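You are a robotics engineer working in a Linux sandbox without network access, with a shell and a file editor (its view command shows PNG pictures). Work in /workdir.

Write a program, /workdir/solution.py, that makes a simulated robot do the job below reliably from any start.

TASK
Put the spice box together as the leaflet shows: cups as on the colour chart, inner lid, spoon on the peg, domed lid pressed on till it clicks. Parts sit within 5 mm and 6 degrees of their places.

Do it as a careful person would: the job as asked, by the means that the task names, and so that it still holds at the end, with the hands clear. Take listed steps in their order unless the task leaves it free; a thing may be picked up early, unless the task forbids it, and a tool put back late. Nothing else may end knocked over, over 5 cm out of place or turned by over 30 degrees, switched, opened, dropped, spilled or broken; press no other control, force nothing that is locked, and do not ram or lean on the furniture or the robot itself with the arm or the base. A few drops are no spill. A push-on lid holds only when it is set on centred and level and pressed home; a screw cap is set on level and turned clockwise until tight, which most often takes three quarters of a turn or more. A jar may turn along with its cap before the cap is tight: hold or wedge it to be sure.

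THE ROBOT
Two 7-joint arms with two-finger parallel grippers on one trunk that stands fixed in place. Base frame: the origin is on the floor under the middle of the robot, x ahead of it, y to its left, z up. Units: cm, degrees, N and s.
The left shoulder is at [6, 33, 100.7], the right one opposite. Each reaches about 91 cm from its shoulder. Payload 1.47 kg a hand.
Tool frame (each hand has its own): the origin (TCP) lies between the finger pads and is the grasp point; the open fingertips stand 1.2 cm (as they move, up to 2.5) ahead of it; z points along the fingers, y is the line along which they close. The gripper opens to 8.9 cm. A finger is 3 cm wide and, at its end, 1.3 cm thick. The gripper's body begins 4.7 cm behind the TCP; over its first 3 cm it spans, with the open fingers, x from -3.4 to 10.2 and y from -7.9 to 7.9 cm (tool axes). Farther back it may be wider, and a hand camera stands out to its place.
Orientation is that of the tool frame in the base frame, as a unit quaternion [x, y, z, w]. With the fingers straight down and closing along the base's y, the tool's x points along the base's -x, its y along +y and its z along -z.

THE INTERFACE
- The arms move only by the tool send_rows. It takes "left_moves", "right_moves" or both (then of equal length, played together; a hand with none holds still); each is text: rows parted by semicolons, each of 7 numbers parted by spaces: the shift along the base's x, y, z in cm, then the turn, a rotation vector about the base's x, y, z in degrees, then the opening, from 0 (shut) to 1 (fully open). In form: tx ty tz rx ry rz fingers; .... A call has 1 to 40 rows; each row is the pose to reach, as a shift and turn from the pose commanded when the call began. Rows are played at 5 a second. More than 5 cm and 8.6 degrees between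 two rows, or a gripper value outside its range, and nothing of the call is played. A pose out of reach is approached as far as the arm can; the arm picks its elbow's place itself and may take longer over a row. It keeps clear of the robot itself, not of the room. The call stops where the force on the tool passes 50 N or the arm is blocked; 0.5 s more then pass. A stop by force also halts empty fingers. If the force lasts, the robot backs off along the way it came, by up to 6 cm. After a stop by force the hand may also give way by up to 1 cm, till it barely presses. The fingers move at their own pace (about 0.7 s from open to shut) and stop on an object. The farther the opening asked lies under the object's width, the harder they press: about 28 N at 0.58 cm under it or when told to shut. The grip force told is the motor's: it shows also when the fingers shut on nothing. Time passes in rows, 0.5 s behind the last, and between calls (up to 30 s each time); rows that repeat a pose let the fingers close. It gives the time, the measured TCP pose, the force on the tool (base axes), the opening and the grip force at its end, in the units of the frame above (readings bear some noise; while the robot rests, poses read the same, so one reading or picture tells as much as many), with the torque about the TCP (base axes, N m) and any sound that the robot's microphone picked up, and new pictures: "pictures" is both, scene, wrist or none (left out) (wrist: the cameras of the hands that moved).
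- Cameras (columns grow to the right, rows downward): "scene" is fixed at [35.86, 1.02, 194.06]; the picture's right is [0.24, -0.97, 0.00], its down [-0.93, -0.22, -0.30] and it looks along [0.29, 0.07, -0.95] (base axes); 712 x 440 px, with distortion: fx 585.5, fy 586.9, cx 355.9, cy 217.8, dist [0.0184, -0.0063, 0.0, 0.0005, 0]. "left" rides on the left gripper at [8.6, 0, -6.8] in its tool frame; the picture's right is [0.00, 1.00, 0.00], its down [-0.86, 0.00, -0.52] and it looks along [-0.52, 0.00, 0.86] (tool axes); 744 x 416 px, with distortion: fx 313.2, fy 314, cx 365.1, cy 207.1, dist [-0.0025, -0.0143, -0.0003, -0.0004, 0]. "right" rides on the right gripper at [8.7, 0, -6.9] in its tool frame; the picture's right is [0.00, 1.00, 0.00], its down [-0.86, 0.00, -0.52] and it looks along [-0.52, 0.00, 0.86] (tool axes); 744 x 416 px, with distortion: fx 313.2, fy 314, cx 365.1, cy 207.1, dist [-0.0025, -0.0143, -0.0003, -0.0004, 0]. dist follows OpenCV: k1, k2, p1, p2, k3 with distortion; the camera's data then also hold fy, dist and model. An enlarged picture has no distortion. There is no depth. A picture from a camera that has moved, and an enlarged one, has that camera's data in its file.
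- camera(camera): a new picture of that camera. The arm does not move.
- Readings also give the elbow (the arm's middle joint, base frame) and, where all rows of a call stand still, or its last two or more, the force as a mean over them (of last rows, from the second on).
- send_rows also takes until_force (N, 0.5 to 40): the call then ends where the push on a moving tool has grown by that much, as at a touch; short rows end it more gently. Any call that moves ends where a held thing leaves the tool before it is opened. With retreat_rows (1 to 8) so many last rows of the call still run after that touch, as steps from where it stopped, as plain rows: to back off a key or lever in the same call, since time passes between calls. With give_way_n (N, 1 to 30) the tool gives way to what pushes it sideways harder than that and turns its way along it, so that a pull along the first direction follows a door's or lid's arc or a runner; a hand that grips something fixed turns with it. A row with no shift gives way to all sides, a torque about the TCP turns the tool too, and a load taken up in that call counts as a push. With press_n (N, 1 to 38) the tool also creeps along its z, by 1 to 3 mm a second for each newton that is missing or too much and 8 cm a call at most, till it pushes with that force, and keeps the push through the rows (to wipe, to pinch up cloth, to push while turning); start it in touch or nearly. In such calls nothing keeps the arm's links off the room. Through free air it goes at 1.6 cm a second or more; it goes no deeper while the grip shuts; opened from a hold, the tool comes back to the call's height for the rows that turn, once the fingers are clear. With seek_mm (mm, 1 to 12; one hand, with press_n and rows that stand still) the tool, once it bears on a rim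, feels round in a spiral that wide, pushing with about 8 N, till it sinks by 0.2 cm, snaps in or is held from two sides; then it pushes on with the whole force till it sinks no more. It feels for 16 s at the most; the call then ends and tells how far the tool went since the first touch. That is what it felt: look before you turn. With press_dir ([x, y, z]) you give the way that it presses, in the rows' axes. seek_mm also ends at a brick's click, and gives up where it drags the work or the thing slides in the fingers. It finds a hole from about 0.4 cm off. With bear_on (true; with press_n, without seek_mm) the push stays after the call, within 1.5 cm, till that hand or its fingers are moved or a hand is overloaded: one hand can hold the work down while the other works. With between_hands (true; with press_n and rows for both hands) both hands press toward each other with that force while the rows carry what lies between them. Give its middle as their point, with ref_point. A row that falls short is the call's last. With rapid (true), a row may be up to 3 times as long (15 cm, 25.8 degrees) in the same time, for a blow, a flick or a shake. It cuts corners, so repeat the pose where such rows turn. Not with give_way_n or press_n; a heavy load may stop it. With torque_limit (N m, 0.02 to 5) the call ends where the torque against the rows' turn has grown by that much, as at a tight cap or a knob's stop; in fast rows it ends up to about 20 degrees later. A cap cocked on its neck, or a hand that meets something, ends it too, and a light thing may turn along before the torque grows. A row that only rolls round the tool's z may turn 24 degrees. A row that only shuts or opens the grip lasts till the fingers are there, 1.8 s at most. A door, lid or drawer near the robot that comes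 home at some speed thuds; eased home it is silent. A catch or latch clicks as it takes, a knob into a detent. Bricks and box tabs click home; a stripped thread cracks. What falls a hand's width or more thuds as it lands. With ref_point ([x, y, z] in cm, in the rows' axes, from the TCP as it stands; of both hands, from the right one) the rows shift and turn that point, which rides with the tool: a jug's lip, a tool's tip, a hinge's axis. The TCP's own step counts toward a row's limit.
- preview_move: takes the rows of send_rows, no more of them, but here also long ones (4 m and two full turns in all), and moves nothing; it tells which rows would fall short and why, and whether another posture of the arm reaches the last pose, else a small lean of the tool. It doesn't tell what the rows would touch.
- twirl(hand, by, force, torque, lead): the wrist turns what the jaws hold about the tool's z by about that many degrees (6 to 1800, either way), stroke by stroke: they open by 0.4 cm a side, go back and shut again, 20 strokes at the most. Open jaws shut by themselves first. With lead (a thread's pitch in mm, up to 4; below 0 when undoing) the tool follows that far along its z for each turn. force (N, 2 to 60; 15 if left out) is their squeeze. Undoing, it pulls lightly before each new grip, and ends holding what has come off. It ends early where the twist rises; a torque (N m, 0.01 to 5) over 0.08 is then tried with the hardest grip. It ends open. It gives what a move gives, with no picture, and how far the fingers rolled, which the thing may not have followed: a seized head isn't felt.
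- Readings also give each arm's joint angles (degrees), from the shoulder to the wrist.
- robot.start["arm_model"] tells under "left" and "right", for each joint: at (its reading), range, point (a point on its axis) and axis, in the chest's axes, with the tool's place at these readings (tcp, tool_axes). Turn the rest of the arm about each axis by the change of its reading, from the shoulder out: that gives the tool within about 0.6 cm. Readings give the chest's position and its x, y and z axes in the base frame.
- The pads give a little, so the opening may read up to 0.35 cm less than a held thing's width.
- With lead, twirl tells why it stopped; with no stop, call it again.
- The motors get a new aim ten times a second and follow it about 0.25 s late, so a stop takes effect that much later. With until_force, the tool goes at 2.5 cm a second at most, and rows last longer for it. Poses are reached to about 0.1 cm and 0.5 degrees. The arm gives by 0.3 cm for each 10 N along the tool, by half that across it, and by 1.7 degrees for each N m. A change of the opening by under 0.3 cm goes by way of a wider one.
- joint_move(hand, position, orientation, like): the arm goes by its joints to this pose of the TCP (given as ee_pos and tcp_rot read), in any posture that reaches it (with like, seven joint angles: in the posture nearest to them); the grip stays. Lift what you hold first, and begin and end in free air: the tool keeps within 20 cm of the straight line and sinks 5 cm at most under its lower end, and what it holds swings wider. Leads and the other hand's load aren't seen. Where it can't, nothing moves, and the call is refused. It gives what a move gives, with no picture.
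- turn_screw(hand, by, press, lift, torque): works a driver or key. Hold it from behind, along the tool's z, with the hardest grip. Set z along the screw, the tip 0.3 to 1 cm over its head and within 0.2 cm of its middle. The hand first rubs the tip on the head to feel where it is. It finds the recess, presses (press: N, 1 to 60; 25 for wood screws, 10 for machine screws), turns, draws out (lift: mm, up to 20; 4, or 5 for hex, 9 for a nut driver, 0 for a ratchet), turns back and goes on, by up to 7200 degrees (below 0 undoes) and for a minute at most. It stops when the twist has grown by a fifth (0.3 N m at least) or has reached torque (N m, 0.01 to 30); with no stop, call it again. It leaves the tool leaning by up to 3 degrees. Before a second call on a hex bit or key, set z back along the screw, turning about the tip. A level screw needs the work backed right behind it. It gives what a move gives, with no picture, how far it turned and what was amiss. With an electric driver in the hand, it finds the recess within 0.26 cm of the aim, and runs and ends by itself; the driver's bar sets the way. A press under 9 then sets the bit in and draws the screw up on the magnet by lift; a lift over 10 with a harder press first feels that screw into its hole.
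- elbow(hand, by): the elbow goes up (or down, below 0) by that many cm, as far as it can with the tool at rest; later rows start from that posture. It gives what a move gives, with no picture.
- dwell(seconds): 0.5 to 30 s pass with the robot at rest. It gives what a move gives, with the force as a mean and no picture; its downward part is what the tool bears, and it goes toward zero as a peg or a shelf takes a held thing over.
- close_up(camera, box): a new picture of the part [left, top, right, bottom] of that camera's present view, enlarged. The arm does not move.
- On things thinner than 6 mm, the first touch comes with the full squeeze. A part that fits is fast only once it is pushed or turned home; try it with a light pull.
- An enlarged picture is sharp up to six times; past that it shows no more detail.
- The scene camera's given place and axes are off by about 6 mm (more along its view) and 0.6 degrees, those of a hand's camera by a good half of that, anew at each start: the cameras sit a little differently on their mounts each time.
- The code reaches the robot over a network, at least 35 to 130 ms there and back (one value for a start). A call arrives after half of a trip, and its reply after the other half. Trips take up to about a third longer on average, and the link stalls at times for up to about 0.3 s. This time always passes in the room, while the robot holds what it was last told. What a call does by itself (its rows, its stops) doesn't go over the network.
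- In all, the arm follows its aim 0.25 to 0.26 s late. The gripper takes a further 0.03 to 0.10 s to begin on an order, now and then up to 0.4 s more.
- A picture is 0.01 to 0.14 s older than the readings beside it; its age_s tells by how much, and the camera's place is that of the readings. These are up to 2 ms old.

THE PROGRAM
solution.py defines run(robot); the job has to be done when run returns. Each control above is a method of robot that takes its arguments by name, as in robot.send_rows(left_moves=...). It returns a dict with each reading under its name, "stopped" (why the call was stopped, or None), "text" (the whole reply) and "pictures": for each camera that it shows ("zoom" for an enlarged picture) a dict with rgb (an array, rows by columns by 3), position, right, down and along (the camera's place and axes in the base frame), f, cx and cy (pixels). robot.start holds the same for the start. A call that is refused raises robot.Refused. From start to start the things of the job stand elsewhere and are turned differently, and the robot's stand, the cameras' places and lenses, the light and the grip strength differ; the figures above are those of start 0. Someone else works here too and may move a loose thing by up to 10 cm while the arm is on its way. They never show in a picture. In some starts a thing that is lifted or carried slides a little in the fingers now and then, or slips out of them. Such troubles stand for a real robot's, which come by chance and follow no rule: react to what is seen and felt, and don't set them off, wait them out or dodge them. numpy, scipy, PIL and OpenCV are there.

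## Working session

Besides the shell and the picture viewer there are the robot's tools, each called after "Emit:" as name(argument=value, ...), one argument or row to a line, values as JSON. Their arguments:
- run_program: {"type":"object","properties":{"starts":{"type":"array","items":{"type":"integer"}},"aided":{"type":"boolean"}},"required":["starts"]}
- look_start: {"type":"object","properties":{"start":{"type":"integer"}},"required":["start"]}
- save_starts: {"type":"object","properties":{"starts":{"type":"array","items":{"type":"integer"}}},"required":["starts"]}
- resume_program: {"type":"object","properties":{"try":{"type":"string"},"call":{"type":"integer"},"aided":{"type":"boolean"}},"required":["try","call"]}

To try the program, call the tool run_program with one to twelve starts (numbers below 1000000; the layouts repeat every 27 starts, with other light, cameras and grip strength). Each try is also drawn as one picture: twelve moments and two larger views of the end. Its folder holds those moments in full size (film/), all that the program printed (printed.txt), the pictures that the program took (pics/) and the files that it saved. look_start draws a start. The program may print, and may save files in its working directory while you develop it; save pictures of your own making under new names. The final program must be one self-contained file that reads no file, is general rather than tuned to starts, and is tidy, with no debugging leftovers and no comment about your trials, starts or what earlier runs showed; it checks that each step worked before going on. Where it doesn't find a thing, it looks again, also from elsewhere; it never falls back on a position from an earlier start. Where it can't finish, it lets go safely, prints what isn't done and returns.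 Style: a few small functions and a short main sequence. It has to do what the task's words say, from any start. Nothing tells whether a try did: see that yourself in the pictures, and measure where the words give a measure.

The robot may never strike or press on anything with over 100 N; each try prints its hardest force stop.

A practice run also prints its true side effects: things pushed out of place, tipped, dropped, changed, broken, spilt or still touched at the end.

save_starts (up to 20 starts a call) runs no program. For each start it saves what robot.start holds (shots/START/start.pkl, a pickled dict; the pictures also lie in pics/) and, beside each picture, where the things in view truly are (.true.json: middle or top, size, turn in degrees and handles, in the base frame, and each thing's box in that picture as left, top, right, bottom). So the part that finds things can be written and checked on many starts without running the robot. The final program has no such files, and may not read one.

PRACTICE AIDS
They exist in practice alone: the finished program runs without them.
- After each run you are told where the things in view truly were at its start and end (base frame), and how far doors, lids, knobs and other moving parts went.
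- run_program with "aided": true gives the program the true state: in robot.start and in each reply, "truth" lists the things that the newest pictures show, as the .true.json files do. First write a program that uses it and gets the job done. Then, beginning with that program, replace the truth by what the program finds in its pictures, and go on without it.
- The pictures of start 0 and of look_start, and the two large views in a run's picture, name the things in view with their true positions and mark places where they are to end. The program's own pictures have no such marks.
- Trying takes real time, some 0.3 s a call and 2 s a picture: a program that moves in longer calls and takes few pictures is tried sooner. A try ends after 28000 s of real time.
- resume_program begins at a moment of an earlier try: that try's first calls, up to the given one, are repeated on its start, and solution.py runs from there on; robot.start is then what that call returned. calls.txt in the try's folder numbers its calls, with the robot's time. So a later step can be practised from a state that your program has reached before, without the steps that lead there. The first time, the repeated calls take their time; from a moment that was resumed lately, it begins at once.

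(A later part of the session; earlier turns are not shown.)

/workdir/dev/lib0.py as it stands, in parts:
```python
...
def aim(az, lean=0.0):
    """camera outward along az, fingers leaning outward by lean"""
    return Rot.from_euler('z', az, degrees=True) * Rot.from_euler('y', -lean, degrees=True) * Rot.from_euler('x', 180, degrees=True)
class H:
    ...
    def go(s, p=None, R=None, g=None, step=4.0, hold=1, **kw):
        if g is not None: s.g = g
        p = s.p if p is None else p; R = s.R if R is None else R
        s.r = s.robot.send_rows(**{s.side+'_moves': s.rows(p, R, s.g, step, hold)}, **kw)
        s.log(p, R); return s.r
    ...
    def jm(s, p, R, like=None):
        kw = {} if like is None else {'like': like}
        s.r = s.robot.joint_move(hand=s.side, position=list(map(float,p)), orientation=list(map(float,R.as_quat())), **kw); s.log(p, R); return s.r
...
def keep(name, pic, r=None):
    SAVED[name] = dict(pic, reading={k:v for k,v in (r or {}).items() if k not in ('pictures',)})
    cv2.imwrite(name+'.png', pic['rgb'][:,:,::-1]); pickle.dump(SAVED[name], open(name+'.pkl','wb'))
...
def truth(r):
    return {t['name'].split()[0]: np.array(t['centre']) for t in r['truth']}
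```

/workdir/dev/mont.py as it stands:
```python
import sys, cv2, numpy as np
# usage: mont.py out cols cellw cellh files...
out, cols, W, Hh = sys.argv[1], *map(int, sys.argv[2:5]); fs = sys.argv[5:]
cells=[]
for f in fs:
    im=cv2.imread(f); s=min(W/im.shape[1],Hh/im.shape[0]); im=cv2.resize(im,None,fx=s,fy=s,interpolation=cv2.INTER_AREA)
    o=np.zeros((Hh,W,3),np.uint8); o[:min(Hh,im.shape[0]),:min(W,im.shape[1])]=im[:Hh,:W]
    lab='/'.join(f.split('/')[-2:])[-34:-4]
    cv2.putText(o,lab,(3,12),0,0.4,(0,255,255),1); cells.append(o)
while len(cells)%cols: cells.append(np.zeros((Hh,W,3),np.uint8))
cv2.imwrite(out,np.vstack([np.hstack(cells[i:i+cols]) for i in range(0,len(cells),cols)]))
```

Emit:
run_program(
  starts=[9],
  aided=true,
)

```text
start 9: the program ran to its end; ended at 106 s after 98 calls; force stops 0; side effects: none; picture: runs/006_start9/film.png
truly, at the start (base frame, cm): round spice box middle [72.5, 6.2, 76.6], turned -91.0 degrees; yellow spice cup middle [58.7, 9.9, 75.7], turned -113.0 degrees; red spice cup middle [69.5, 23.1, 75.7], turned -102.0 degrees; white spice cup middle [57.4, 29.4, 75.7], turned -95.0 degrees; green spice cup middle [55.5, 18.6, 75.7], turned -95.0 degrees; pink spice cup middle [66.1, 39.1, 75.7], turned -91.0 degrees; blue spice cup middle [58.2, 40.7, 75.7], turned -122.0 degrees; black spice cup middle [87.4, 18.3, 75.7], turned -115.0 degrees; brass inner lid middle [80.6, -17.2, 75.1], turned -75.0 degrees; spice spoon middle [58.5, -13.7, 74.5], turned -71.0 degrees; domed lid middle [61.4, -29.0, 76.6], turned -91.0 degrees
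truly, at the end (base frame, cm): round spice box middle [72.2, -1.5, 76.6], turned -91.0 degrees; yellow spice cup middle [58.7, 9.9, 75.7], turned -113.0 degrees; red spice cup middle [69.5, 23.1, 75.7], turned -102.0 degrees; white spice cup middle [57.4, 29.4, 75.7], turned -95.0 degrees; green spice cup middle [55.5, 18.6, 75.7], turned -95.0 degrees; pink spice cup middle [66.1, 39.1, 75.7], turned -91.0 degrees; blue spice cup middle [58.2, 40.7, 75.7], turned -122.0 degrees; black spice cup middle [87.4, 18.3, 75.7], turned -115.0 degrees; brass inner lid middle [80.6, -17.2, 75.1], turned -75.0 degrees; spice spoon middle [58.5, -13.7, 74.5], turned -71.0 degrees; domed lid middle [61.4, -29.0, 76.6], turned -91.0 degrees
.5, 2.6]  
t63.5 left to [73.16  5.93 91.5 ] err [-0.13 -0.09 -0.13] 0.17 w 8.86 ff 0.2 F [0.5, -0.5, -0.4] q [19.3, 48.9, 5.0, 56.7, -4.2, 64.6, 1.8]  
t65.6 left to [65.68  8.95 89.08] err [ 0.08 -0.05  0.1 ] 0.25 w 8.86 ff 0.0 F [-0.1, 0.4, -0.9] q [26.7, 24.7, -6.7, 125.7, -7.5, -20.3, 8.3]  
t68.4 left to [69.77  3.65 90.94] err [-0.01  0.05 -0.14] 0.15 w 8.86 ff 0.0 F [-0.8, 0.4, -1.0] q [66.7, 60.9, -61.2, 68.4, 23.6, 61.1, 63.4]  
t72.7 left to [72.3   9.93 90.94] err [-0.04 -0.02  0.09] 0.35 w 8.86 ff 0.0 F [-0.1, 0.3, 0.4] q [13.4, 44.5, -4.5, 67.7, 37.3, 64.7, -91.8]  
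t75.5 left to [ 69.1    7.57 102.94] err [0.02 0.01 0.15] 0.25 w 8.86 ff 0.0 F [-0.2, -0.5, -1.0] q [44.7, 20.5, -26.5, 94.5, 15.5, 36.6, -9.8]  
t78.0 left to [74.56  6.87 95.22] err [-0.16 -0.   -0.2 ] 0.23 w 8.86 ff 0.2 F [-0.3, 0.8, 0.5] q [31.1, 62.0, -30.2, 30.2, 20.8, 82.8, 34.8]  
t81.9 left to [73.52  4.28 95.22] err [-0.1   0.11 -0.02] 0.17 w 8.86 ff 0.1 F [-0.1, 0.4, 0.1] q [17.8, 64.0, 14.9, 23.5, -7.4, 85.3, -38.5]  
t85.7 left to [ 45  35 100] err [ 0.23 -0.12  0.13] 0.32 w 8.86 ff 0.1 F [-0.3, -0.3, 0.2] q [-3.3, -30.8, 0.2, 146.3, 1.4, 44.6, -3.8]  
t89.1 right to [69.29  4.31 92.94] err [ 0.02 -0.07  0.2 ] 0.26 w 8.88 ff 0.1 F [0.3, -0.6, -0.3] q [173.1, -48.0, -127.4, 82.9, -55.5, 40.5, 30.1]  
t90.4 right to [73.12  6.56 91.5 ] err [-2.25 -1.47  0.88] 12.44 w 8.88 ff 0.1 F [0.2, -1.0, 0.6] q [175.2, -68.4, -103.4, 63.5, -75.0, 68.3, 27.4]  
t92.2 right to [66.16  2.46 89.08] err [ 0.05  0.17 -0.09] 0.14 w 8.88 ff 0.0 F [1.1, 0.5, -0.3] q [152.3, -62.5, -108.7, 102.6, -115.7, 34.4, 69.2]  
t94.7 right to [72.86  2.48 90.94] err [-0.45 -0.17 -0.13] 3.95 w 8.88 ff 0.1 F [-0.5, 0.2, 0.7] q [175.2, -80.0, -94.1, 43.9, -54.5, 74.7, -55.4]  
t97.9 right to [69.42  8.32 90.94] err [ 0.9  -1.75 -0.02] 39.55 w 8.88 ff 0.1 F [0.3, 0.3, 0.3] q [175.2, -78.0, -90.5, 71.6, -106.4, 78.6, 64.1]  
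t99.7 right to [ 69.34   4.34 102.94] err [-0.03  0.05 -0.14] 0.08 w 8.88 ff 0.1 F [0.6, 0.6, -0.4] q [167.4, -73.9, -78.3, 72.6, -94.1, 79.2, 32.1]  
t100.9 right to [73.22  8.25 95.22] err [-2.69 -2.96  5.21] 31.18 w 8.88 ff 0.0 F [0.1, -0.8, -0.8] q [175.3, -68.8, -90.7, 58.2, -78.3, 76.9, 12.2]  
t101.8 right to [74.64  5.84 95.22] err [-4.13 -0.43  5.24] 53.89 w 8.88 ff 0.2 F [0.4, 0.0, 0.3] q [175.3, -68.8, -90.7, 58.4, -78.5, 76.6, 12.9]  
t105.6 right to [ 45 -40 100] err [0.04 0.02 0.13] 0.14 w 8.88 ff 0.1 F [-0.1, -0.8, 0.3] q [74.2, -78.6, -54.8, 139.1, -68.2, 87.6, 39.9]
```

```bash
cd /workdir/runs/006_start9; cut -c1-200 printed.txt | head -52; python3 ../../dev/mont.py ../../pics/a.png 3 496 278 cal_left*.png pics/000_scene.png
```

```text
t3.9 left to [52 25 96] err [ 0.    0.06 -0.01] 0.17 w 8.86 ff 0.1 F [-0.3, 0.8, -0.7] q [11.2, -12.4, -1.4, 138.3, -0.6, 34.1, 0.2]  
t8.0 right to [ 45 -40 100] err [-0.05  0.03 -0.02] 0.17 w 8.88 ff 0.2 F [-0.3, -0.7, -0.1] q [47.3, -48.4, -49.3, 142.9, -43.3, 57.7, 22.4]  
t10.3 left to [70  8 88] err [-0.11 -0.05 -0.18] 0.22 w 8.86 ff 0.1 F [-0.8, -0.3, 0.1] q [18.6, 40.1, 4.1, 77.5, -3.8, 52.5, 3.7]  
t11.2 [ 0.  0. -4.] 2 0 [] step err [0.   0.   0.17] abs err [0.   0.   0.17] [0. 0. 0.]
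t12.3 [0. 0. 4.] 2 0 [] step err [ 0.07 -0.04  0.03] abs err [ 0.07 -0.04  0.2 ] [0. 0. 0.]
t13.3 [ 0.  0. -4.] 2 0 [] step err [0.   0.06 0.03] abs err [0.07 0.02 0.23] [0. 0. 0.]
t14.2 [0. 0. 4.] 2 0 [] step err [-0.01  0.1  -0.11] abs err [0.06 0.12 0.12] [ 0.02  0.11 -0.  ]
t15.2 [ 0.  0. -4.] 2 0 [] step err [ 0.11 -0.08  0.05] abs err [0.17 0.04 0.17] [0. 0. 0.]
t16.1 [0. 0. 4.] 2 0 [] step err [-0.01  0.06 -0.09] abs err [0.16 0.1  0.08] [0. 0. 0.]
t18.7 [ 0.  0. -4.] 8 2 [] step err [-0.11 -0.02  0.12] abs err [0.05 0.08 0.2 ] [0. 0. 0.]
t21.3 [0. 0. 4.] 8 2 [] step err [ 0.06 -0.08  0.03] abs err [0.11 0.   0.23] [0. 0. 0.]
t23.8 [ 0.  0. -4.] 8 2 [] step err [-0.04  0.13 -0.02] abs err [0.07 0.13 0.21] [0. 0. 0.]
t26.4 [0. 0. 4.] 8 2 [] step err [ 0.05 -0.2  -0.04] abs err [ 0.12 -0.07  0.17] [0. 0. 0.]
t27.1 [ 0.  0. -1.] 1 0 [] step err [0.01 0.06 0.09] abs err [ 0.13 -0.01  0.26] [-0.13 -0.09 -0.01]
t27.9 [ 0.  0. -1.] 1 0 [] step err [-0.01  0.09  0.05] abs err [0.12 0.08 0.31] [-0.13 -0.09 -0.01]
t28.6 [ 0.  0. -1.] 1 0 [] step err [-0.02 -0.03 -0.01] abs err [0.1  0.05 0.3 ] [0. 0. 0.]
t29.4 [ 0.  0. -1.] 1 0 [] step err [ 0.   -0.03  0.01] abs err [0.1  0.02 0.31] [0. 0. 0.]
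t30.2 [0.  0.  0.5] 1 0 [] step err [ 0.01  0.02 -0.01] abs err [0.11 0.04 0.3 ] [0. 0. 0.]
t30.9 [0.  0.  0.5] 1 0 [] step err [-0.03 -0.02 -0.07] abs err [0.08 0.02 0.23] [0. 0. 0.]
t31.7 [0.  0.  0.5] 1 0 [] step err [-0.05  0.03  0.01] abs err [0.03 0.05 0.24] [0. 0. 0.]
t32.4 [0.  0.  0.5] 1 0 [] step err [0.19 0.03 0.01] abs err [0.22 0.08 0.25] [0. 0. 0.]
t33.2 [ 0.    0.   -0.25] 1 0 [] step err [-0.03 -0.08 -0.03] abs err [0.19 0.   0.22] [0. 0. 0.]
t34.1 [ 0.    0.   -0.25] 1 0 [] step err [-0.07  0.02  0.03] abs err [0.12 0.02 0.25] [0. 0. 0.]
t34.8 [ 0.    0.   -0.25] 1 0 [] step err [ 0.02 -0.03 -0.06] abs err [ 0.14 -0.01  0.19] [0. 0. 0.]
t35.6 [ 0.    0.   -0.25] 1 0 [] step err [ 0.03  0.   -0.08] abs err [ 0.17 -0.01  0.11] [0. 0. 0.]
t36.6 [0.1 0.  0. ] 1 0 [] step err [0.03 0.03 0.06] abs err [0.2  0.02 0.17] [0. 0. 0.]
t37.3 [0.  0.1 0. ] 1 0 [] step err [0.01 0.03 0.06] abs err [0.21 0.05 0.23] [0. 0. 0.]
t38.1 [0.1 0.  0. ] 1 0 [] step err [-0.11 -0.01 -0.04] abs err [0.1  0.04 0.19] [0. 0. 0.]
t38.9 [0.  0.1 0. ] 1 0 [] step err [ 0.06 -0.01  0.03] abs err [0.16 0.03 0.22] [0. 0. 0.]
t39.6 [0.1 0.  0. ] 1 0 [] step err [-0.01 -0.07 -0.02] abs err [ 0.15 -0.04  0.2 ] [0. 0. 0.]
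t40.4 [0.  0.1 0. ] 1 0 [] step err [-0.05  0.03 -0.01] abs err [ 0.1  -0.01  0.19] [0. 0. 0.]
t41.1 [-0.05  0.    0.  ] 1 0 [] step err [ 0.04 -0.01 -0.01] abs err [ 0.14 -0.02  0.18] [0. 0. 0.]
t41.9 [ 0.   -0.05  0.  ] 1 0 [] step err [-0.01  0.03  0.  ] abs err [0.13 0.01 0.18] [-0.01  0.    0.11]
t42.6 [-0.05  0.    0.  ] 1 0 [] step err [ 0.01 -0.07  0.02] abs err [ 0.14 -0.06  0.2 ] [0. 0. 0.]
t43.4 [ 0.   -0.05  0.  ] 1 0 [] step err [ 0.    0.05 -0.01] abs err [ 0.14 -0.01  0.19] [0. 0. 0.]
t44.2 [-0.05  0.    0.  ] 1 0 [] step err [0.05 0.   0.  ] abs err [ 0.19 -0.01  0.19] [0. 0. 0.]
t44.9 [ 0.   -0.05  0.  ] 1 0 [] step err [-0.06 -0.04  0.  ] abs err [ 0.13 -0.05  0.19] [0. 0. 0.]
t45.7 [0.02 0.   0.  ] 1 0 [] step err [-0.02  0.01  0.01] abs err [ 0.11 -0.04  0.2 ] [0. 0. 0.]
t46.4 [0.   0.02 0.  ] 1 0 [] step err [0.08 0.08 0.03] abs err [0.19 0.04 0.23] [0. 0. 0.]
t48.0 [0. 0. 0.] 1 4 [] step err [-0.01 -0.02 -0.01] abs err [0.18 0.02 0.22] [0. 0. 0.]
t50.1 [0. 0. 2.] 8 0 ['until_force'] step err [-0.13 -0.07  0.01] abs err [ 0.05 -0.05  0.23] [0. 0. 0.]
t52.3 [ 0.  0. -2.] 8 0 ['until_force'] step err [ 0.09  0.1  -0.01] abs err [0.14 0.05 0.22] [0. 0. 0.]
t54.5 [0. 0. 2.] 8 0 ['until_force'] step err [ 0.01  0.02 -0.02] abs err [0.15 0.07 0.2 ] [0. 0. 0.]
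t56.6 [ 0.  0. -2.] 8 0 ['until_force'] step err [ 0.01 -0.03 -0.01] abs err [0.16 0.04 0.19] [0. 0. 0.]
t57.7 [5. 0. 0.] 2 0 [] step err [ 0.01 -0.19  0.01] abs err [ 0.17 -0.15  0.2 ] [ 0.02  0.11 -0.  ]
t58.7 [-5.  0.  0.] 2 0 [] step err [-0.09  0.15 -0.08] abs err [ 0.08 -0.    0.12] [-0.13 -0.09 -0.01]
t59.6 [5. 0. 0.] 2 0 [] step err [0.2  0.06 0.02] abs err [0.28 0.06 0.14] [-0.09  0.13 -0.01]
t60.6 [-5.  0.  0.] 2 0 [] step err [-0.19  0.12  0.07] abs err [0.09 0.18 0.21] [-0.02 -0.11  0.  ]
t62.0 left to [69.04  7.59 92.94] err [ 0.11 -0.03  0.02] 0.45 w 8.86 ff 0.1 F [0.5, -0.6, 0.3] q [16.8, 25.0, 5.5, 102.9, -4.1, 21.5, 2.6]  
t63.5 left to [73.16  5.93 91.5 ] err [-0.13 -0.09 -0.13] 0.17 w 8.86 ff 0.2 F [0.5, -0.5, -0.4] q [19.3, 48.9, 5.0, 56.7, -4.2, 64.6, 1.8]  
t65.6 left to [65.68  8.95 89.08] err [ 0.08 -0.05  0.1 ] 0.25 w 8.86 ff 0.0 F [-0.1, 0.4, -0.9] q [26.7, 24.7, -6.7, 125.7, -7.5, -20.3, 8.3]  
t68.4 left to [69.77  3.65 90.94] err [-0.01  0.05 -0.14] 0.15 w 8.86 ff 0.0 F [-0.8, 0.4, -1.0] q [66.7, 60.9, -61.2, 68.4, 23.6, 61.1, 63.4]  
```

View /workdir/pics/a.png

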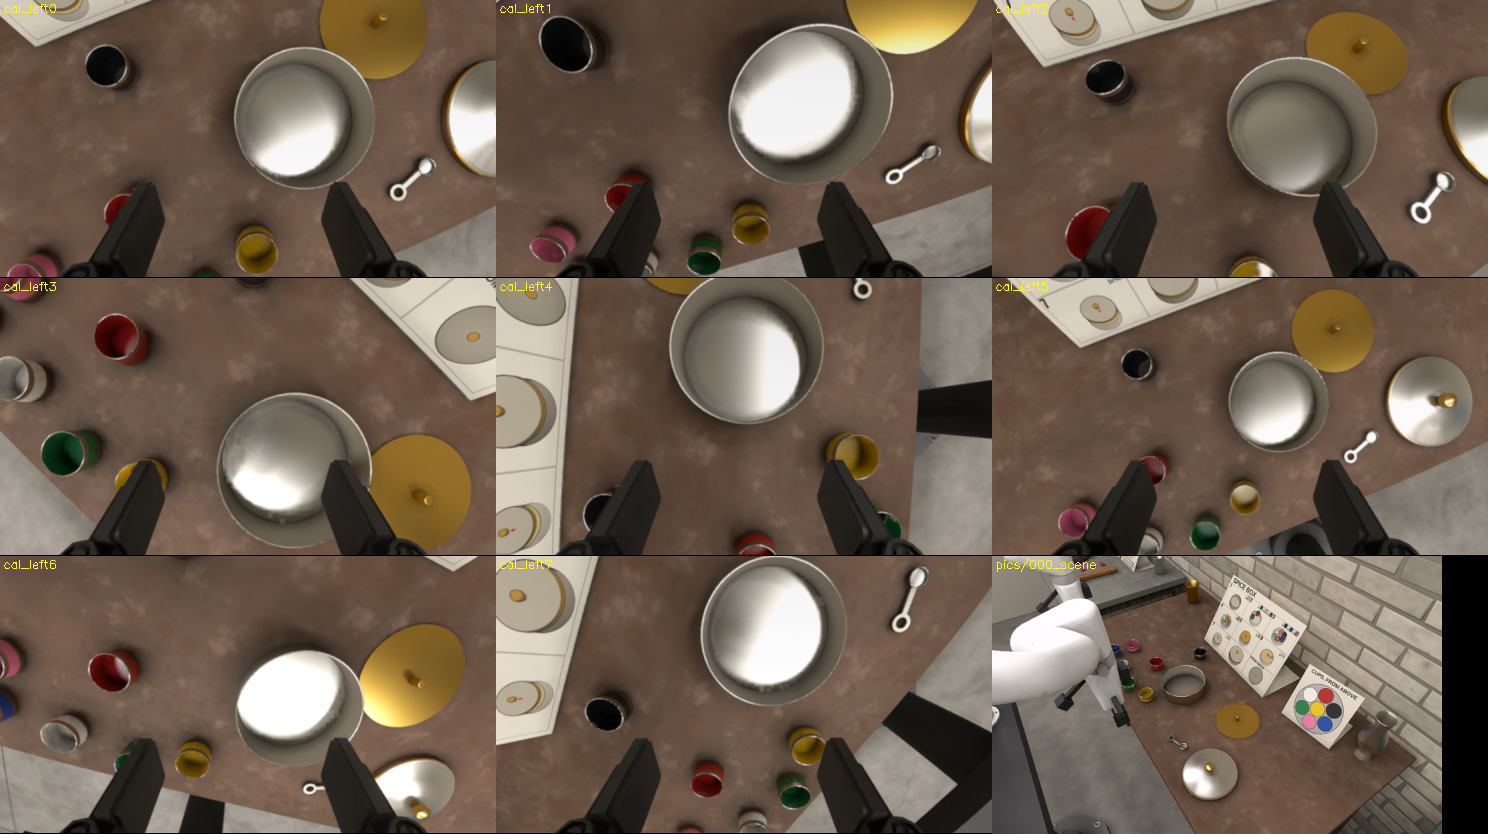

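```bash
cd /workdir; cat > dev/c1.py <<'EOF'
import pickle, glob, numpy as np
from scipy.spatial.transform import Rotation as Rot
np.set_printoptions(precision=3, suppress=True, linewidth=200)
for side in ('left','right'):
    for i in range(8):
        p = pickle.load(open(f'runs/006_start9/cal_{side}{i}.pkl','rb')); r = p['reading']; z = pickle.load(open(f'runs/006_start9/calz_{side}{i}.pkl','rb'))
        R = Rot.from_quat(r[side+'_tcp_rot']); t = np.array(r[side+'_ee_pos'])
        print(side, i, R.inv().apply(p['position']-t), R.inv().apply(p['along']), R.inv().apply(p['right']), z['position']-p['position'], z['along']-p['along'], p['age_s'], [x['centre'] for x in r['truth'] if 'box' in x['name']])
EOF
python3 dev/c1.py
```

```text
left 0 [ 8.773  0.009 -6.947] [-0.517 -0.002  0.856] [-0.001  1.     0.001] [ 0.01  0.   -0.02] [-0.  0.  0.] 0.035 [[72.2, -1.5, 76.6]]
left 1 [ 8.785 -0.005 -7.008] [-0.517 -0.001  0.856] [0.001 1.    0.002] [-0.01  0.01  0.  ] [ 0.  0. -0.] 0.027 [[72.2, -1.5, 76.6]]
left 2 [ 8.752  0.004 -6.916] [-0.519 -0.003  0.855] [-0.002  1.     0.002] [0. 0. 0.] [-0.  0. -0.] 0.03 [[72.2, -1.5, 76.6]]
left 3 [ 8.756  0.097 -7.001] [-0.516 -0.001  0.856] [0.001 1.    0.002] [ 0.   -0.01  0.03] [0. 0. 0.] 0.046 [[72.2, -1.5, 76.6]]
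left 4 [ 8.708 -0.109 -6.968] [-0.517 -0.     0.856] [0.002 1.    0.002] [ 0.    0.01 -0.01] [-0.  0.  0.] 0.023 [[72.2, -1.5, 76.6]]
left 5 [ 8.788  0.001 -6.946] [-0.517 -0.001  0.856] [0.    1.    0.001] [ 0.01  0.   -0.02] [-0.  0.  0.] 0.026 [[72.2, -1.5, 76.6]]
left 6 [ 8.718  0.05  -7.003] [-0.515 -0.002  0.857] [-0.     1.     0.002] [0.   0.   0.01] [ 0.  0. -0.] 0.03 [[72.2, -1.5, 76.6]]
left 7 [ 8.76  -0.046 -6.989] [-0.518 -0.002  0.855] [-0.     1.     0.003] [0. 0. 0.] [-0. -0.  0.] 0.03 [[72.2, -1.5, 76.6]]
right 0 [ 8.568  0.079 -6.957] [-0.515 -0.002  0.857] [-0.001  1.     0.002] [ 0.   -0.03 -0.02] [0. 0. 0.] 0.05 [[72.2, -1.5, 76.6]]
right 1 [ 8.633  0.03  -6.929] [-0.517 -0.001  0.856] [-0.001  1.     0.001] [0.   0.   0.02] [ 0.  0. -0.] 0.031 [[72.2, -1.5, 76.6]]
right 2 [ 8.594 -0.011 -6.965] [-0.517 -0.001  0.856] [0.    1.    0.001] [ 0.01 -0.01 -0.01] [-0. -0. -0.] 0.04 [[72.2, -1.5, 76.6]]
right 3 [ 8.632 -0.08  -6.899] [-0.516  0.     0.857] [0.001 1.    0.001] [-0.02  0.05 -0.02] [ 0.    -0.001  0.   ] 0.021 [[72.2, -1.5, 76.6]]
right 4 [ 8.663  0.17  -6.938] [-0.517  0.     0.856] [-0.     1.    -0.001] [ 0.03 -0.03  0.  ] [ 0.    -0.001  0.   ] 0.022 [[72.2, -1.5, 76.6]]
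right 5 [ 8.603  0.022 -6.95 ] [-0.516 -0.002  0.856] [-0.001  1.     0.002] [ 0.02 -0.01 -0.01] [-0. -0.  0.] 0.034 [[72.2, -1.5, 76.6]]
right 6 [ 8.56   0.012 -6.895] [-0.515 -0.002  0.857] [0.001 1.    0.003] [-0.21  0.25  0.11] [ 0.002  0.003 -0.   ] 0.038 [[72.2, -1.5, 76.6]]
right 7 [ 8.596  0.011 -6.943] [-0.517 -0.001  0.856] [-0.001  1.     0.001] [0. 0. 0.] [ 0.  0. -0.] 0.031 [[72.2, -1.5, 76.6]]
```

```bash
cd /workdir; cat > dev/e4.py <<'EOF'
import time
def run(robot):
    T = truth(robot.start); L, R = H(robot,'left'), H(robot,'right')
    r = L.jm([58,33,96], aim(0,10), like=[0,10,0,110,0,50,0])
    L.go([68,25,84], aim(-10,15), hold=3, pictures='wrist')
    p0 = L.p; c = np.zeros(3); c0 = L.r['pictures']['left']; k=0; keep('n0', c0, L.r)
    def rel(d, n=1, hold=0, **kw):
        nonlocal c, k
        d = np.array(d,float); k+=1
        rows = '; '.join('%.3f %.3f %.3f 0 0 0 1' % tuple(d*t) for t in list(np.arange(1,n+1)/n)+[1]*hold)
        t0=time.time(); L.r = robot.send_rows(left_moves=rows, pictures='wrist', **kw); c = c+d; p = L.r['pictures']['left']; keep('n%d'%k, p, L.r)
        print('t%.1f'%L.r['time'], d, n, hold, list(kw), 'tcp err', np.round(L.p-p0-c,2), 'cam err', np.round(p['position']-c0['position']-c,2), np.round(p['along']-c0['along'],4), '%.1f'%(time.time()-t0))
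    for i in range(3): rel([0.02,0,0]); rel([-0.02,0,0])
    for i in range(2): rel([0.1,0,0]); rel([0,0.1,0])
    for i in range(2): rel([-0.1,0,0]); rel([0,-0.1,0])
    for i in range(2): rel([0,0,4],2); rel([0,0,-4],2)
    for i in range(2): rel([0,0,4],2,3); rel([0,0,-4],2,3)
    for i in range(2): rel([0,-12,0],3); rel([0,12,0],3)
    rel([0,-12,0],3,3); rel([0,12,0],3,3)
    print(L.r['text'])
    print(robot.elbow(hand='left', by=10)['text'])
EOF
cat dev/lib0.py dev/e4.py > solution.py
```

```text
(no output)
```

Emit:
run_program(
  starts=[3],
  aided=true,
)

```text
start 3: the program ran to its end; ended at 41 s after 31 calls; force stops 0; side effects: none; picture: runs/007_start3/film.png
truly, at the start (base frame, cm): round spice box middle [70.1, 4.3, 76.6], turned -109.0 degrees; yellow spice cup middle [66.3, 19.4, 75.7], turned -97.0 degrees; red spice cup middle [70.0, 30.8, 75.7], turned -84.0 degrees; white spice cup middle [61.4, 29.6, 75.7], turned -103.0 degrees; green spice cup middle [57.0, 21.0, 75.7], turned -67.0 degrees; pink spice cup middle [68.4, 39.3, 75.7], turned -108.0 degrees; blue spice cup middle [55.4, 39.4, 75.7], turned -89.0 degrees; black spice cup middle [80.3, 23.7, 75.7], turned -62.0 degrees; brass inner lid middle [79.3, -16.6, 75.1], turned -86.0 degrees; spice spoon middle [54.8, -12.5, 74.5], turned -92.0 degrees; domed lid middle [60.8, -31.3, 76.6], turned -85.0 degrees
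truly, at the end (base frame, cm): round spice box middle [70.1, 4.3, 76.6], turned -109.0 degrees; yellow spice cup middle [72.6, 19.2, 75.7], turned -109.0 degrees; red spice cup middle [70.0, 30.8, 75.7], turned -84.0 degrees; white spice cup middle [61.4, 29.6, 75.7], turned -103.0 degrees; green spice cup middle [57.0, 21.0, 75.7], turned -67.0 degrees; pink spice cup middle [68.4, 39.3, 75.7], turned -108.0 degrees; blue spice cup middle [55.4, 39.4, 75.7], turned -89.0 degrees; black spice cup middle [80.3, 23.7, 75.7], turned -62.0 degrees; brass inner lid middle [79.3, -16.6, 75.1], turned -86.0 degrees; spice spoon middle [54.8, -12.5, 74.5], turned -92.0 degrees; domed lid middle [60.8, -31.3, 76.6], turned -85.0 degrees; leaflet middle [99.6, 10.3, 87.3], turned -91.0 degrees
cp err [-0.13  0.16  0.  ] cam err [-0.17  0.18  0.04] [ 0.0002  0.     -0.0001] 1.3
t29.2 [ 0.  0. -4.] 2 3 [] tcp err [-0.14  0.17  0.03] cam err [-0.13  0.18  0.03] [0. 0. 0.] 1.7
t31.2 [  0. -12.   0.] 3 0 [] tcp err [-0.21  0.14  0.1 ] cam err [-0.19  0.16  0.13] [ 0.     -0.0001  0.    ] 1.8
t32.5 [ 0. 12.  0.] 3 0 [] tcp err [-0.11  0.15  0.06] cam err [-0.11  0.16  0.11] [ 0.0006 -0.0013 -0.0003] 1.5
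t33.8 [  0. -12.   0.] 3 0 [] tcp err [-0.31  0.32 -0.06] cam err [-0.3   0.32 -0.02] [-0.0004  0.0004  0.0001] 1.5
t35.1 [ 0. 12.  0.] 3 0 [] tcp err [-0.24  0.37 -0.05] cam err [-0.26  0.38 -0.02] [ 0.0011 -0.0009 -0.0003] 1.6
t37.8 [  0. -12.   0.] 3 3 [] tcp err [-0.13  0.41 -0.05] cam err [-0.13  0.4  -0.03] [-0.0002  0.0001  0.0001] 2.2
t39.6 [ 0. 12.  0.] 3 3 [] tcp err [-0.15  0.24  0.08] cam err [-0.16  0.21  0.08] [-0.0002 -0.0001  0.0001] 1.8
time: 39.6
left_ee_pos: [67.93, 25.08, 84.11]
left_tcp_rot: [0.988, -0.088, 0.13, 0.01]
left_contact_force: [-0.4, 0.3, -0.4]
left_mean force: [-0.05, 0.42, 0.06]
left_wrist_torque: [0.0, 0.01, -0.01]
left_gripper_width: 8.88
left_finger_force: 0.1
left_joint angles: [3.9, 28.5, 3.6, 105.2, -1.9, 31.5, -1.8]
left_elbow: [24.36, 31.61, 124.07]
right_ee_pos: [43.91, -14.58, 101.29]
right_tcp_rot: [0.0, 1.0, 0.0, 0.0]
right_contact_force: [0.3, 0.6, 0.2]
right_mean force: [-0.1, 0.06, -0.09]
right_wrist_torque: [0.02, -0.02, 0.0]
right_gripper_width: 8.86
right_finger_force: 0.0
right_joint angles: [83.3, -18.0, -51.1, 120.4, -14.7, 71.7, -141.7]
right_elbow: [9.32, -39.5, 129.82]
left joints allow a turn about the tool's z of: [210.0, -210.0]
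chest position: [0.01, 0.01, 100.69]
chest axes: [[1.0, 0.0, 0.0], [0.0, 1.0, 0.0], [0.0, 0.0, 1.0]]
time: 40.6
left_ee_pos: [67.93, 25.08, 84.1]
left_tcp_rot: [0.988, -0.087, 0.13, 0.01]
left_contact_force: [0.1, 0.5, -0.7]
left_wrist_torque: [0.01, -0.01, 0.0]
left_gripper_width: 8.88
left_finger_force: 0.0
left_joint angles: [3.9, 28.5, 3.6, 105.2, -1.9, 31.5, -1.8]
left_elbow: [24.36, 31.61, 124.07]
left hand out of reach, approached as far as the arm can: row 1
right_ee_pos: [43.91, -14.58, 101.29]
right_tcp_rot: [0.0, 1.0, 0.0, 0.0]
right_contact_force: [0.1, -0.1, 0.1]
right_wrist_torque: [-0.03, 0.01, -0.02]
right_gripper_width: 8.86
right_finger_force: 0.0
right_joint angles: [83.3, -18.0, -51.1, 120.4, -14.7, 71.7, -141.7]
right_elbow: [9.32, -39.5, 129.82]
chest position: [0.01, 0.01, 100.69]
chest axes: [[1.0, 0.0, 0.0], [0.0, 1.0, 0.0], [0.0, 0.0, 1.0]]
```

```bash
cd /workdir; cd runs/007*; head -30 printed.txt | cut -c1-200; python3 -c "
import cv2,numpy as np,pickle
a=pickle.load(open('n0.pkl','rb'))
g=lambda p: cv2.cvtColor(p['rgb'],cv2.COLOR_RGB2GRAY).astype(np.float32)[20:240,100:640]
for k in list(range(1,15))+[16,18,20,22,24,26,28]:
    b=pickle.load(open(f'n{k}.pkl','rb')); W=np.eye(2,3,dtype=np.float32)
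    _,W=cv2.findTransformECC(g(a),g(b),W,cv2.MOTION_TRANSLATION,(3,50,1e-6))
    d=b['position']-a['position']; dt=np.array(b['reading']['left_ee_pos'])-a['reading']['left_ee_pos']
    print(k,'image',np.round(-W[:,2]*18/a['f'],3),'cam',np.round([d@a['right'],d@a['down']],3),'tcp',np.round([dt@a['right'],dt@a['down']],3))
"
```

```text
t3.7 left to [58 33 96] err [ 0.04  0.   -0.05] 0.27 w 8.88 ff 0.1 F [-0.3, 0.3, -0.4] q [3.5, 3.1, -3.5, 117.5, 0.4, 49.3, -0.1]  
t6.0 left to [68 25 84] err [ 0.08 -0.16  0.03] 0.24 w 8.88 ff 0.1 F [-0.3, -0.2, 0.3] q [4.4, 28.8, 3.3, 104.7, -1.8, 31.6, -1.7]  
t6.8 [0.02 0.   0.  ] 1 0 [] tcp err [-0.02  0.01  0.01] cam err [-0.02  0.01  0.01] [ 0.0001  0.     -0.0001] 1.3
t7.7 [-0.02  0.    0.  ] 1 0 [] tcp err [-0.04  0.11  0.01] cam err [-0.02  0.11  0.01] [ 0.0003  0.0001 -0.0001] 1.2
t8.6 [0.02 0.   0.  ] 1 0 [] tcp err [-0.06  0.1   0.01] cam err [-0.04  0.11  0.02] [0.0003 0.0001 0.    ] 1.2
t9.4 [-0.02  0.    0.  ] 1 0 [] tcp err [-0.17  0.16  0.  ] cam err [-0.18  0.16  0.04] [ 0.0002 -0.0003 -0.0001] 1.2
t10.3 [0.02 0.   0.  ] 1 0 [] tcp err [-0.18  0.15 -0.01] cam err [-0.19  0.15  0.03] [ 0.     -0.0003  0.    ] 1.2
t11.2 [-0.02  0.    0.  ] 1 0 [] tcp err [-0.16  0.15 -0.01] cam err [-0.17  0.15  0.03] [ 0.     -0.0003  0.    ] 1.0
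t12.1 [0.1 0.  0. ] 1 0 [] tcp err [-0.15  0.09  0.02] cam err [-0.15  0.08  0.03] [-0.0006  0.      0.0002] 1.0
t13.0 [0.  0.1 0. ] 1 0 [] tcp err [-0.1   0.16 -0.02] cam err [-0.12  0.17  0.03] [0.0002 0.0002 0.    ] 1.2
t13.8 [0.1 0.  0. ] 1 0 [] tcp err [-0.2   0.15 -0.03] cam err [-0.22  0.16  0.01] [0.0001 0.0001 0.    ] 1.2
t14.7 [0.  0.1 0. ] 1 0 [] tcp err [-0.11  0.18  0.  ] cam err [-0.09  0.2   0.02] [-0.0002  0.0001  0.0001] 1.0
t15.6 [-0.1  0.   0. ] 1 0 [] tcp err [-0.1   0.14  0.03] cam err [-0.08  0.13  0.04] [0.0001 0.0001 0.    ] 1.1
t16.5 [ 0.  -0.1  0. ] 1 0 [] tcp err [-0.1   0.25  0.02] cam err [-0.08  0.24  0.03] [-0.0002  0.      0.0001] 1.1
t17.3 [-0.1  0.   0. ] 1 0 [] tcp err [-0.1   0.19  0.01] cam err [-0.1   0.23  0.02] [0.0001 0.0001 0.    ] 1.1
t18.2 [ 0.  -0.1  0. ] 1 0 [] tcp err [-0.05  0.2   0.02] cam err [-0.06  0.2   0.03] [0.     0.0001 0.0001] 1.2
t19.3 [0. 0. 4.] 2 0 [] tcp err [-0.22  0.13  0.06] cam err [-0.23  0.16  0.07] [ 0.0004 -0.0002 -0.0001] 1.4
t20.4 [ 0.  0. -4.] 2 0 [] tcp err [-0.07  0.13  0.28] cam err [-0.09  0.15  0.32] [ 0.0004  0.0003 -0.0001] 1.5
t21.4 [0. 0. 4.] 2 0 [] tcp err [-0.13  0.15  0.18] cam err [-0.14  0.14  0.2 ] [-0.0005  0.      0.0002] 1.5
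t22.5 [ 0.  0. -4.] 2 0 [] tcp err [-0.05  0.11  0.15] cam err [-0.05  0.13  0.17] [-0.0002  0.0001  0.0001] 1.5
t24.2 [0. 0. 4.] 2 3 [] tcp err [-0.11  0.23  0.09] cam err [-0.11  0.22  0.11] [ 0.0001 -0.0001  0.    ] 1.8
t25.8 [ 0.  0. -4.] 2 3 [] tcp err [-0.19  0.14 -0.01] cam err [-0.15  0.14  0.03] [-0.0006  0.0001  0.0002] 1.7
t27.5 [0. 0. 4.] 2 3 [] tcp err [-0.13  0.16  0.  ] cam err [-0.17  0.18  0.04] [ 0.0002  0.     -0.0001] 1.3
t29.2 [ 0.  0. -4.] 2 3 [] tcp err [-0.14  0.17  0.03] cam err [-0.13  0.18  0.03] [0. 0. 0.] 1.7
t31.2 [  0. -12.   0.] 3 0 [] tcp err [-0.21  0.14  0.1 ] cam err [-0.19  0.16  0.13] [ 0.     -0.0001  0.    ] 1.8
t32.5 [ 0. 12.  0.] 3 0 [] tcp err [-0.11  0.15  0.06] cam err [-0.11  0.16  0.11] [ 0.0006 -0.0013 -0.0003] 1.5
t33.8 [  0. -12.   0.] 3 0 [] tcp err [-0.31  0.32 -0.06] cam err [-0.3   0.32 -0.02] [-0.0004  0.0004  0.0001] 1.5
t35.1 [ 0. 12.  0.] 3 0 [] tcp err [-0.24  0.37 -0.05] cam err [-0.26  0.38 -0.02] [ 0.0011 -0.0009 -0.0003] 1.6
t37.8 [  0. -12.   0.] 3 3 [] tcp err [-0.13  0.41 -0.05] cam err [-0.13  0.4  -0.03] [-0.0002  0.0001  0.0001] 2.2
t39.6 [ 0. 12.  0.] 3 3 [] tcp err [-0.15  0.24  0.08] cam err [-0.16  0.21  0.08] [-0.0002 -0.0001  0.0001] 1.8
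1 image [-0.006  0.003] cam [-0.01   0.004] tcp [-0.01   0.004]
2 image [-0.107  0.056] cam [-0.105  0.04 ] tcp [-0.101  0.059]
3 image [-0.099  0.053] cam [-0.105  0.043] tcp [-0.091  0.058]
4 image [-0.148  0.202] cam [-0.126  0.208] tcp [-0.127  0.188]
5 image [-0.144  0.192] cam [-0.118  0.195] tcp [-0.119  0.174]
6 image [-0.146  0.192] cam [-0.118  0.195] tcp [-0.119  0.174]
7 image [-0.092  0.053] cam [-0.07   0.069] tcp [-0.08   0.068]
8 image [-0.268  0.04 ] cam [-0.262  0.073] tcp [-0.256  0.039]
9 image [-0.267  0.044] cam [-0.252  0.066] tcp [-0.246  0.034]
10 image [-0.438 -0.033] cam [-0.413 -0.031] tcp [-0.39  -0.021]
11 image [-0.359  0.044] cam [-0.328  0.048] tcp [-0.335  0.066]
12 image [-0.368  0.045] cam [-0.338  0.047] tcp [-0.345  0.065]
13 image [-0.306  0.138] cam [-0.307  0.156] tcp [-0.268  0.147]
14 image [-0.213  0.082] cam [-0.186  0.099] tcp [-0.188  0.087]
16 image [-0.045  0.165] cam [-0.132  0.199] tcp [-0.116  0.166]
18 image [-0.105  0.073] cam [-0.119  0.116] tcp [-0.1    0.107]
20 image [-0.153  0.193] cam [-0.111  0.174] tcp [-0.104  0.201]
22 image [-0.173  0.177] cam [-0.154  0.162] tcp [-0.143  0.17 ]
24 image [-0.096  0.119] cam [-0.138  0.162] tcp [-0.128  0.146]
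26 image [-0.321  0.255] cam [-0.328  0.305] tcp [-0.322  0.276]
28 image [-0.222  0.191] cam [-0.179  0.209] tcp [-0.21   0.205]
```

```bash
cd /workdir; cat > dev/e5.py <<'EOF'
def tr(r, k):
    for t in r.get('truth', []):
        if t['name'].split()[0]==k: return t
def run(robot):
    L = H(robot,'left'); L.log = lambda *a: None
    L.jm([58,33,96], aim(0,10), like=[0,3,0,117,0,50,0])
    k='black'; P = truth(robot.start)[k]
    for lean, s, g, dx in [(10,2.0,.27,0),(10,2.0,.31,0),(10,2.0,.36,0),(10,2.0,.45,0),(10,0.8,.37,0),(10,1.4,.31,0),(10,2.7,.31,0),
                       (20,2.0,.27,0),(20,2.0,.31,0),(20,2.0,.36,0),(20,2.0,.31,.2),(20,2.0,.31,-.2),(20,0.9,.36,0),(20,1.5,.31,0),(20,2.6,.31,0),
                       (30,1.9,.29,0),(30,1.1,.33,0),(30,1.9,.29,.2),(45,1.2,.33,0),(45,1.6,.27,0.2),(45,0.7,.40,0.5)]:
        az = L.az(P); Rr = aim(az,lean); z = Rr.apply([0,0,1]); u = np.array([np.cos(np.radians(az)),np.sin(np.radians(az)),0])
        p = np.array([P[0],P[1],77.4])+dx*u+(s-2.5)*z
        L.go(p+[0,0,5]-0.3*u*lean/30, Rr, g=0, hold=2); r = L.go(p+[0,0,1.5]-0.3*u*lean/30, pictures='wrist'); P = np.array(tr(r,k)['centre']); p = np.array([P[0],P[1],77.4])+dx*u+(s-2.5)*z
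        r = L.go(p, step=0.5, until_force=4); st = r['stopped']
        for i in range(3):
            if np.abs(L.p-p).max()>0.05 and not st: L.go(p, hold=0)
        r = L.go(g=g, hold=3); f = r['left_contact_force']; p1 = L.p
        r = L.go(p+[0,0,4], step=2, pictures='wrist'); t = tr(r,k); d = np.array(t['centre'])-(L.p-p1)-P
        keep('g_%d_%d_%d_%d'%(lean,s*10,g*100,dx*10), r['pictures']['left'], r)
        print(lean, s, g, dx, 'w', r['left_gripper_width'], 'F', f, 'shift along %.2f side %.2f up %.2f'%(d@u, np.cross(u,d)[2], d[2]), 'tilt', t['tilt'], 'h %.1f'%(t['foot_top_z'][1]-t['foot_top_z'][0]), (st or '')[:300])
        L.go(p+[0,0,0.1], step=1); L.go(g=0, hold=3); r = L.go(p+[0,0,5], pictures='wrist'); t = tr(r,k); print('        after', np.round(np.array(t['centre'])-P,2), t['tilt']); P = np.array(t['centre'])
EOF
cat dev/lib0.py dev/e5.py > solution.py
```

```text
(no output)
```

Emit:
run_program(
  starts=[24],
  aided=true,
)

```text
start 24: the program ran to its end; ended at 282 s after 209 calls; force stops 0; side effects: none; picture: runs/008_start24/film.png
truly, at the start (base frame, cm): round spice box middle [66.5, 7.2, 76.6], turned -89.0 degrees; yellow spice cup middle [67.5, 21.5, 75.7], turned -115.0 degrees; red spice cup middle [68.3, 30.3, 75.7], turned -100.0 degrees; white spice cup middle [57.9, 29.1, 75.7], turned -79.0 degrees; green spice cup middle [53.6, 15.0, 75.7], turned -83.0 degrees; pink spice cup middle [78.8, 39.8, 75.7], turned -58.0 degrees; blue spice cup middle [59.3, 40.6, 75.7], turned -117.0 degrees; black spice cup middle [76.9, 23.5, 75.7], turned -63.0 degrees; brass inner lid middle [78.9, -14.4, 75.1], turned -97.0 degrees; spice spoon middle [61.1, -8.3, 74.5], turned -123.0 degrees; domed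 lid middle [59.7, -26.8, 76.6], turned -91.0 degrees
truly, at the end (base frame, cm): round spice box middle [66.5, 7.2, 76.6], turned -89.0 degrees; yellow spice cup middle [67.5, 21.5, 75.7], turned -115.0 degrees; red spice cup middle [68.3, 30.3, 75.7], turned -100.0 degrees; white spice cup middle [57.9, 29.1, 75.7], turned -79.0 degrees; green spice cup middle [53.6, 15.0, 75.7], turned -83.0 degrees; pink spice cup middle [78.8, 39.8, 75.7], turned -58.0 degrees; blue spice cup middle [59.3, 40.6, 75.7], turned -117.0 degrees; black spice cup middle [79.9, 21.9, 75.7], turned -64.0 degrees; brass inner lid middle [78.9, -14.4, 75.1], turned -97.0 degrees; spice spoon middle [61.1, -8.3, 74.5], turned -123.0 degrees; domed lid middle [59.7, -26.8, 76.6], turned -91.0 degrees; leaflet middle [100.7, 4.9, 87.3], turned -91.0 degrees
F [-0.8, 0.2, -0.5] shift along -0.12 side -0.09 up 0.24 tilt 3 h 3.8 
        after [-0.1  0.   0. ] 0
10 0.8 0.37 0 w 3.46 F [0.0, 0.2, -1.1] shift along 0.05 side 0.10 up 0.18 tilt 2 h 3.6 
        after [0. 0. 0.] 0
10 1.4 0.31 0 w 2.86 F [0.2, -0.5, 0.8] shift along 0.13 side 0.07 up 0.08 tilt 2 h 3.6 
        after [-0.1  0.   0. ] 0
10 2.7 0.31 0 w 2.39 F [0.0, -0.2, 2.4] shift along 0.16 side 0.06 up 0.10 tilt 3 h 3.8 
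        after [-0.1  0.1  0. ] 0
20 2.0 0.27 0 w 2.34 F [-0.6, 0.1, 2.4] shift along 0.13 side -0.05 up 0.14 tilt 3 h 3.8 
        after [0. 0. 0.] 0
20 2.0 0.31 0 w 2.84 F [0.7, 0.1, 2.7] shift along 0.22 side -0.04 up 0.02 tilt 5 h 4.0 
        after [0.3 0.1 0. ] 0
20 2.0 0.36 0 w 3.39 F [0.3, 1.2, 3.0] shift along 0.03 side -0.04 up 0.02 tilt 6 h 4.1 
        after [0.2 0.1 0. ] 0
20 2.0 0.31 0.2 w 2.8 F [-1.1, -0.1, 3.3] shift along -0.01 side 0.17 up -2.34 tilt 0 h 3.4 stopped in row 4 (left hand): the force on the tool changed by as much as was asked; the commanded pose now lies on the row's line, as far along as the tool got
        after [-0.4  2.   0. ] 0
20 2.0 0.31 -0.2 w 2.81 F [1.0, 1.7, 2.5] shift along -0.10 side -0.15 up 0.02 tilt 5 h 4.0 
        after [-0.1 -0.1  0. ] 0
20 0.9 0.36 0 w 3.2 F [0.3, -0.3, 2.8] shift along -0.53 side -0.05 up -0.58 tilt 0 h 3.5 
        after [-0.5  0.   0. ] 0
20 1.5 0.31 0 w 2.88 F [1.4, -0.7, 2.3] shift along 0.02 side -0.03 up 0.00 tilt 2 h 3.7 
        after [0.1 0.2 0. ] 0
20 2.6 0.31 0 w 2.57 F [-0.3, -0.3, 3.9] shift along 0.30 side 0.08 up 0.20 tilt 6 h 4.1 
        after [ 0.4 -0.1  0. ] 0
30 1.9 0.29 0 w 2.62 F [0.5, -0.4, 3.1] shift along 3.82 side -0.13 up -3.27 tilt 0 h 3.4 
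        after [ 4.9 -0.7  0. ] 0
30 1.1 0.33 0 w 2.88 F [2.1, 0.8, 2.4] shift along -0.48 side -0.14 up -4.05 tilt 0 h 3.4 
        after [-0.6 -1.4  0. ] 0
30 1.9 0.29 0.2 w 2.59 F [0.1, 0.3, 2.1] shift along 0.20 side -0.26 up -2.75 tilt 0 h 3.4 stopped in row 5 (left hand): the force on the tool changed by as much as was asked; the commanded pose now lies on the row's line, as far along as the tool got
        after [0.4 0.  0. ] 0
45 1.2 0.33 0 w 2.9 F [1.3, -0.1, 4.6] shift along -0.33 side 0.07 up -3.00 tilt 0 h 3.4 
        after [-1.2 -1.7  0. ] 0
45 1.6 0.27 0.2 w 2.42 F [0.9, 0.4, 6.0] shift along 0.26 side 0.01 up -2.71 tilt 0 h 3.4 
        after [ 0.4 -0.1  0. ] 0
45 0.7 0.4 0.5 w 3.41 F [0.6, -0.2, 3.9] shift along -0.56 side 0.12 up -0.17 tilt 1 h 3.5 
        after [-0.4  0.2  0. ] 0
```

```bash
cd /workdir; cd runs/008*; cat printed.txt | paste - - | cut -c1-400
```

```text
10 2.0 0.27 0 w 2.3 F [-0.1, -0.1, 1.9] shift along 0.24 side -0.07 up 0.05 tilt 2 h 3.7 	        after [ 0.  -0.1  0. ] 0
10 2.0 0.31 0 w 2.68 F [1.0, -0.8, 0.9] shift along 0.11 side -0.07 up 0.14 tilt 3 h 3.7 	        after [0.  0.1 0. ] 0
10 2.0 0.36 0 w 3.32 F [0.1, -0.5, 1.5] shift along 0.01 side -0.09 up 0.15 tilt 2 h 3.7 	        after [ 0.  -0.2  0. ] 0
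10 2.0 0.45 0 w 4.11 F [-0.8, 0.2, -0.5] shift along -0.12 side -0.09 up 0.24 tilt 3 h 3.8 	        after [-0.1  0.   0. ] 0
10 0.8 0.37 0 w 3.46 F [0.0, 0.2, -1.1] shift along 0.05 side 0.10 up 0.18 tilt 2 h 3.6 	        after [0. 0. 0.] 0
10 1.4 0.31 0 w 2.86 F [0.2, -0.5, 0.8] shift along 0.13 side 0.07 up 0.08 tilt 2 h 3.6 	        after [-0.1  0.   0. ] 0
10 2.7 0.31 0 w 2.39 F [0.0, -0.2, 2.4] shift along 0.16 side 0.06 up 0.10 tilt 3 h 3.8 	        after [-0.1  0.1  0. ] 0
20 2.0 0.27 0 w 2.34 F [-0.6, 0.1, 2.4] shift along 0.13 side -0.05 up 0.14 tilt 3 h 3.8 	        after [0. 0. 0.] 0
20 2.0 0.31 0 w 2.84 F [0.7, 0.1, 2.7] shift along 0.22 side -0.04 up 0.02 tilt 5 h 4.0 	        after [0.3 0.1 0. ] 0
20 2.0 0.36 0 w 3.39 F [0.3, 1.2, 3.0] shift along 0.03 side -0.04 up 0.02 tilt 6 h 4.1 	        after [0.2 0.1 0. ] 0
20 2.0 0.31 0.2 w 2.8 F [-1.1, -0.1, 3.3] shift along -0.01 side 0.17 up -2.34 tilt 0 h 3.4 stopped in row 4 (left hand): the force on the tool changed by as much as was asked; the commanded pose now lies on the row's line, as far along as the tool got	        after [-0.4  2.   0. ] 0
20 2.0 0.31 -0.2 w 2.81 F [1.0, 1.7, 2.5] shift along -0.10 side -0.15 up 0.02 tilt 5 h 4.0 	        after [-0.1 -0.1  0. ] 0
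20 0.9 0.36 0 w 3.2 F [0.3, -0.3, 2.8] shift along -0.53 side -0.05 up -0.58 tilt 0 h 3.5 	        after [-0.5  0.   0. ] 0
20 1.5 0.31 0 w 2.88 F [1.4, -0.7, 2.3] shift along 0.02 side -0.03 up 0.00 tilt 2 h 3.7 	        after [0.1 0.2 0. ] 0
20 2.6 0.31 0 w 2.57 F [-0.3, -0.3, 3.9] shift along 0.30 side 0.08 up 0.20 tilt 6 h 4.1 	        after [ 0.4 -0.1  0. ] 0
30 1.9 0.29 0 w 2.62 F [0.5, -0.4, 3.1] shift along 3.82 side -0.13 up -3.27 tilt 0 h 3.4 	        after [ 4.9 -0.7  0. ] 0
30 1.1 0.33 0 w 2.88 F [2.1, 0.8, 2.4] shift along -0.48 side -0.14 up -4.05 tilt 0 h 3.4 	        after [-0.6 -1.4  0. ] 0
30 1.9 0.29 0.2 w 2.59 F [0.1, 0.3, 2.1] shift along 0.20 side -0.26 up -2.75 tilt 0 h 3.4 stopped in row 5 (left hand): the force on the tool changed by as much as was asked; the commanded pose now lies on the row's line, as far along as the tool got	        after [0.4 0.  0. ] 0
45 1.2 0.33 0 w 2.9 F [1.3, -0.1, 4.6] shift along -0.33 side 0.07 up -3.00 tilt 0 h 3.4 	        after [-1.2 -1.7  0. ] 0
45 1.6 0.27 0.2 w 2.42 F [0.9, 0.4, 6.0] shift along 0.26 side 0.01 up -2.71 tilt 0 h 3.4 	        after [ 0.4 -0.1  0. ] 0
45 0.7 0.4 0.5 w 3.41 F [0.6, -0.2, 3.9] shift along -0.56 side 0.12 up -0.17 tilt 1 h 3.5 	        after [-0.4  0.2  0. ] 0
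```

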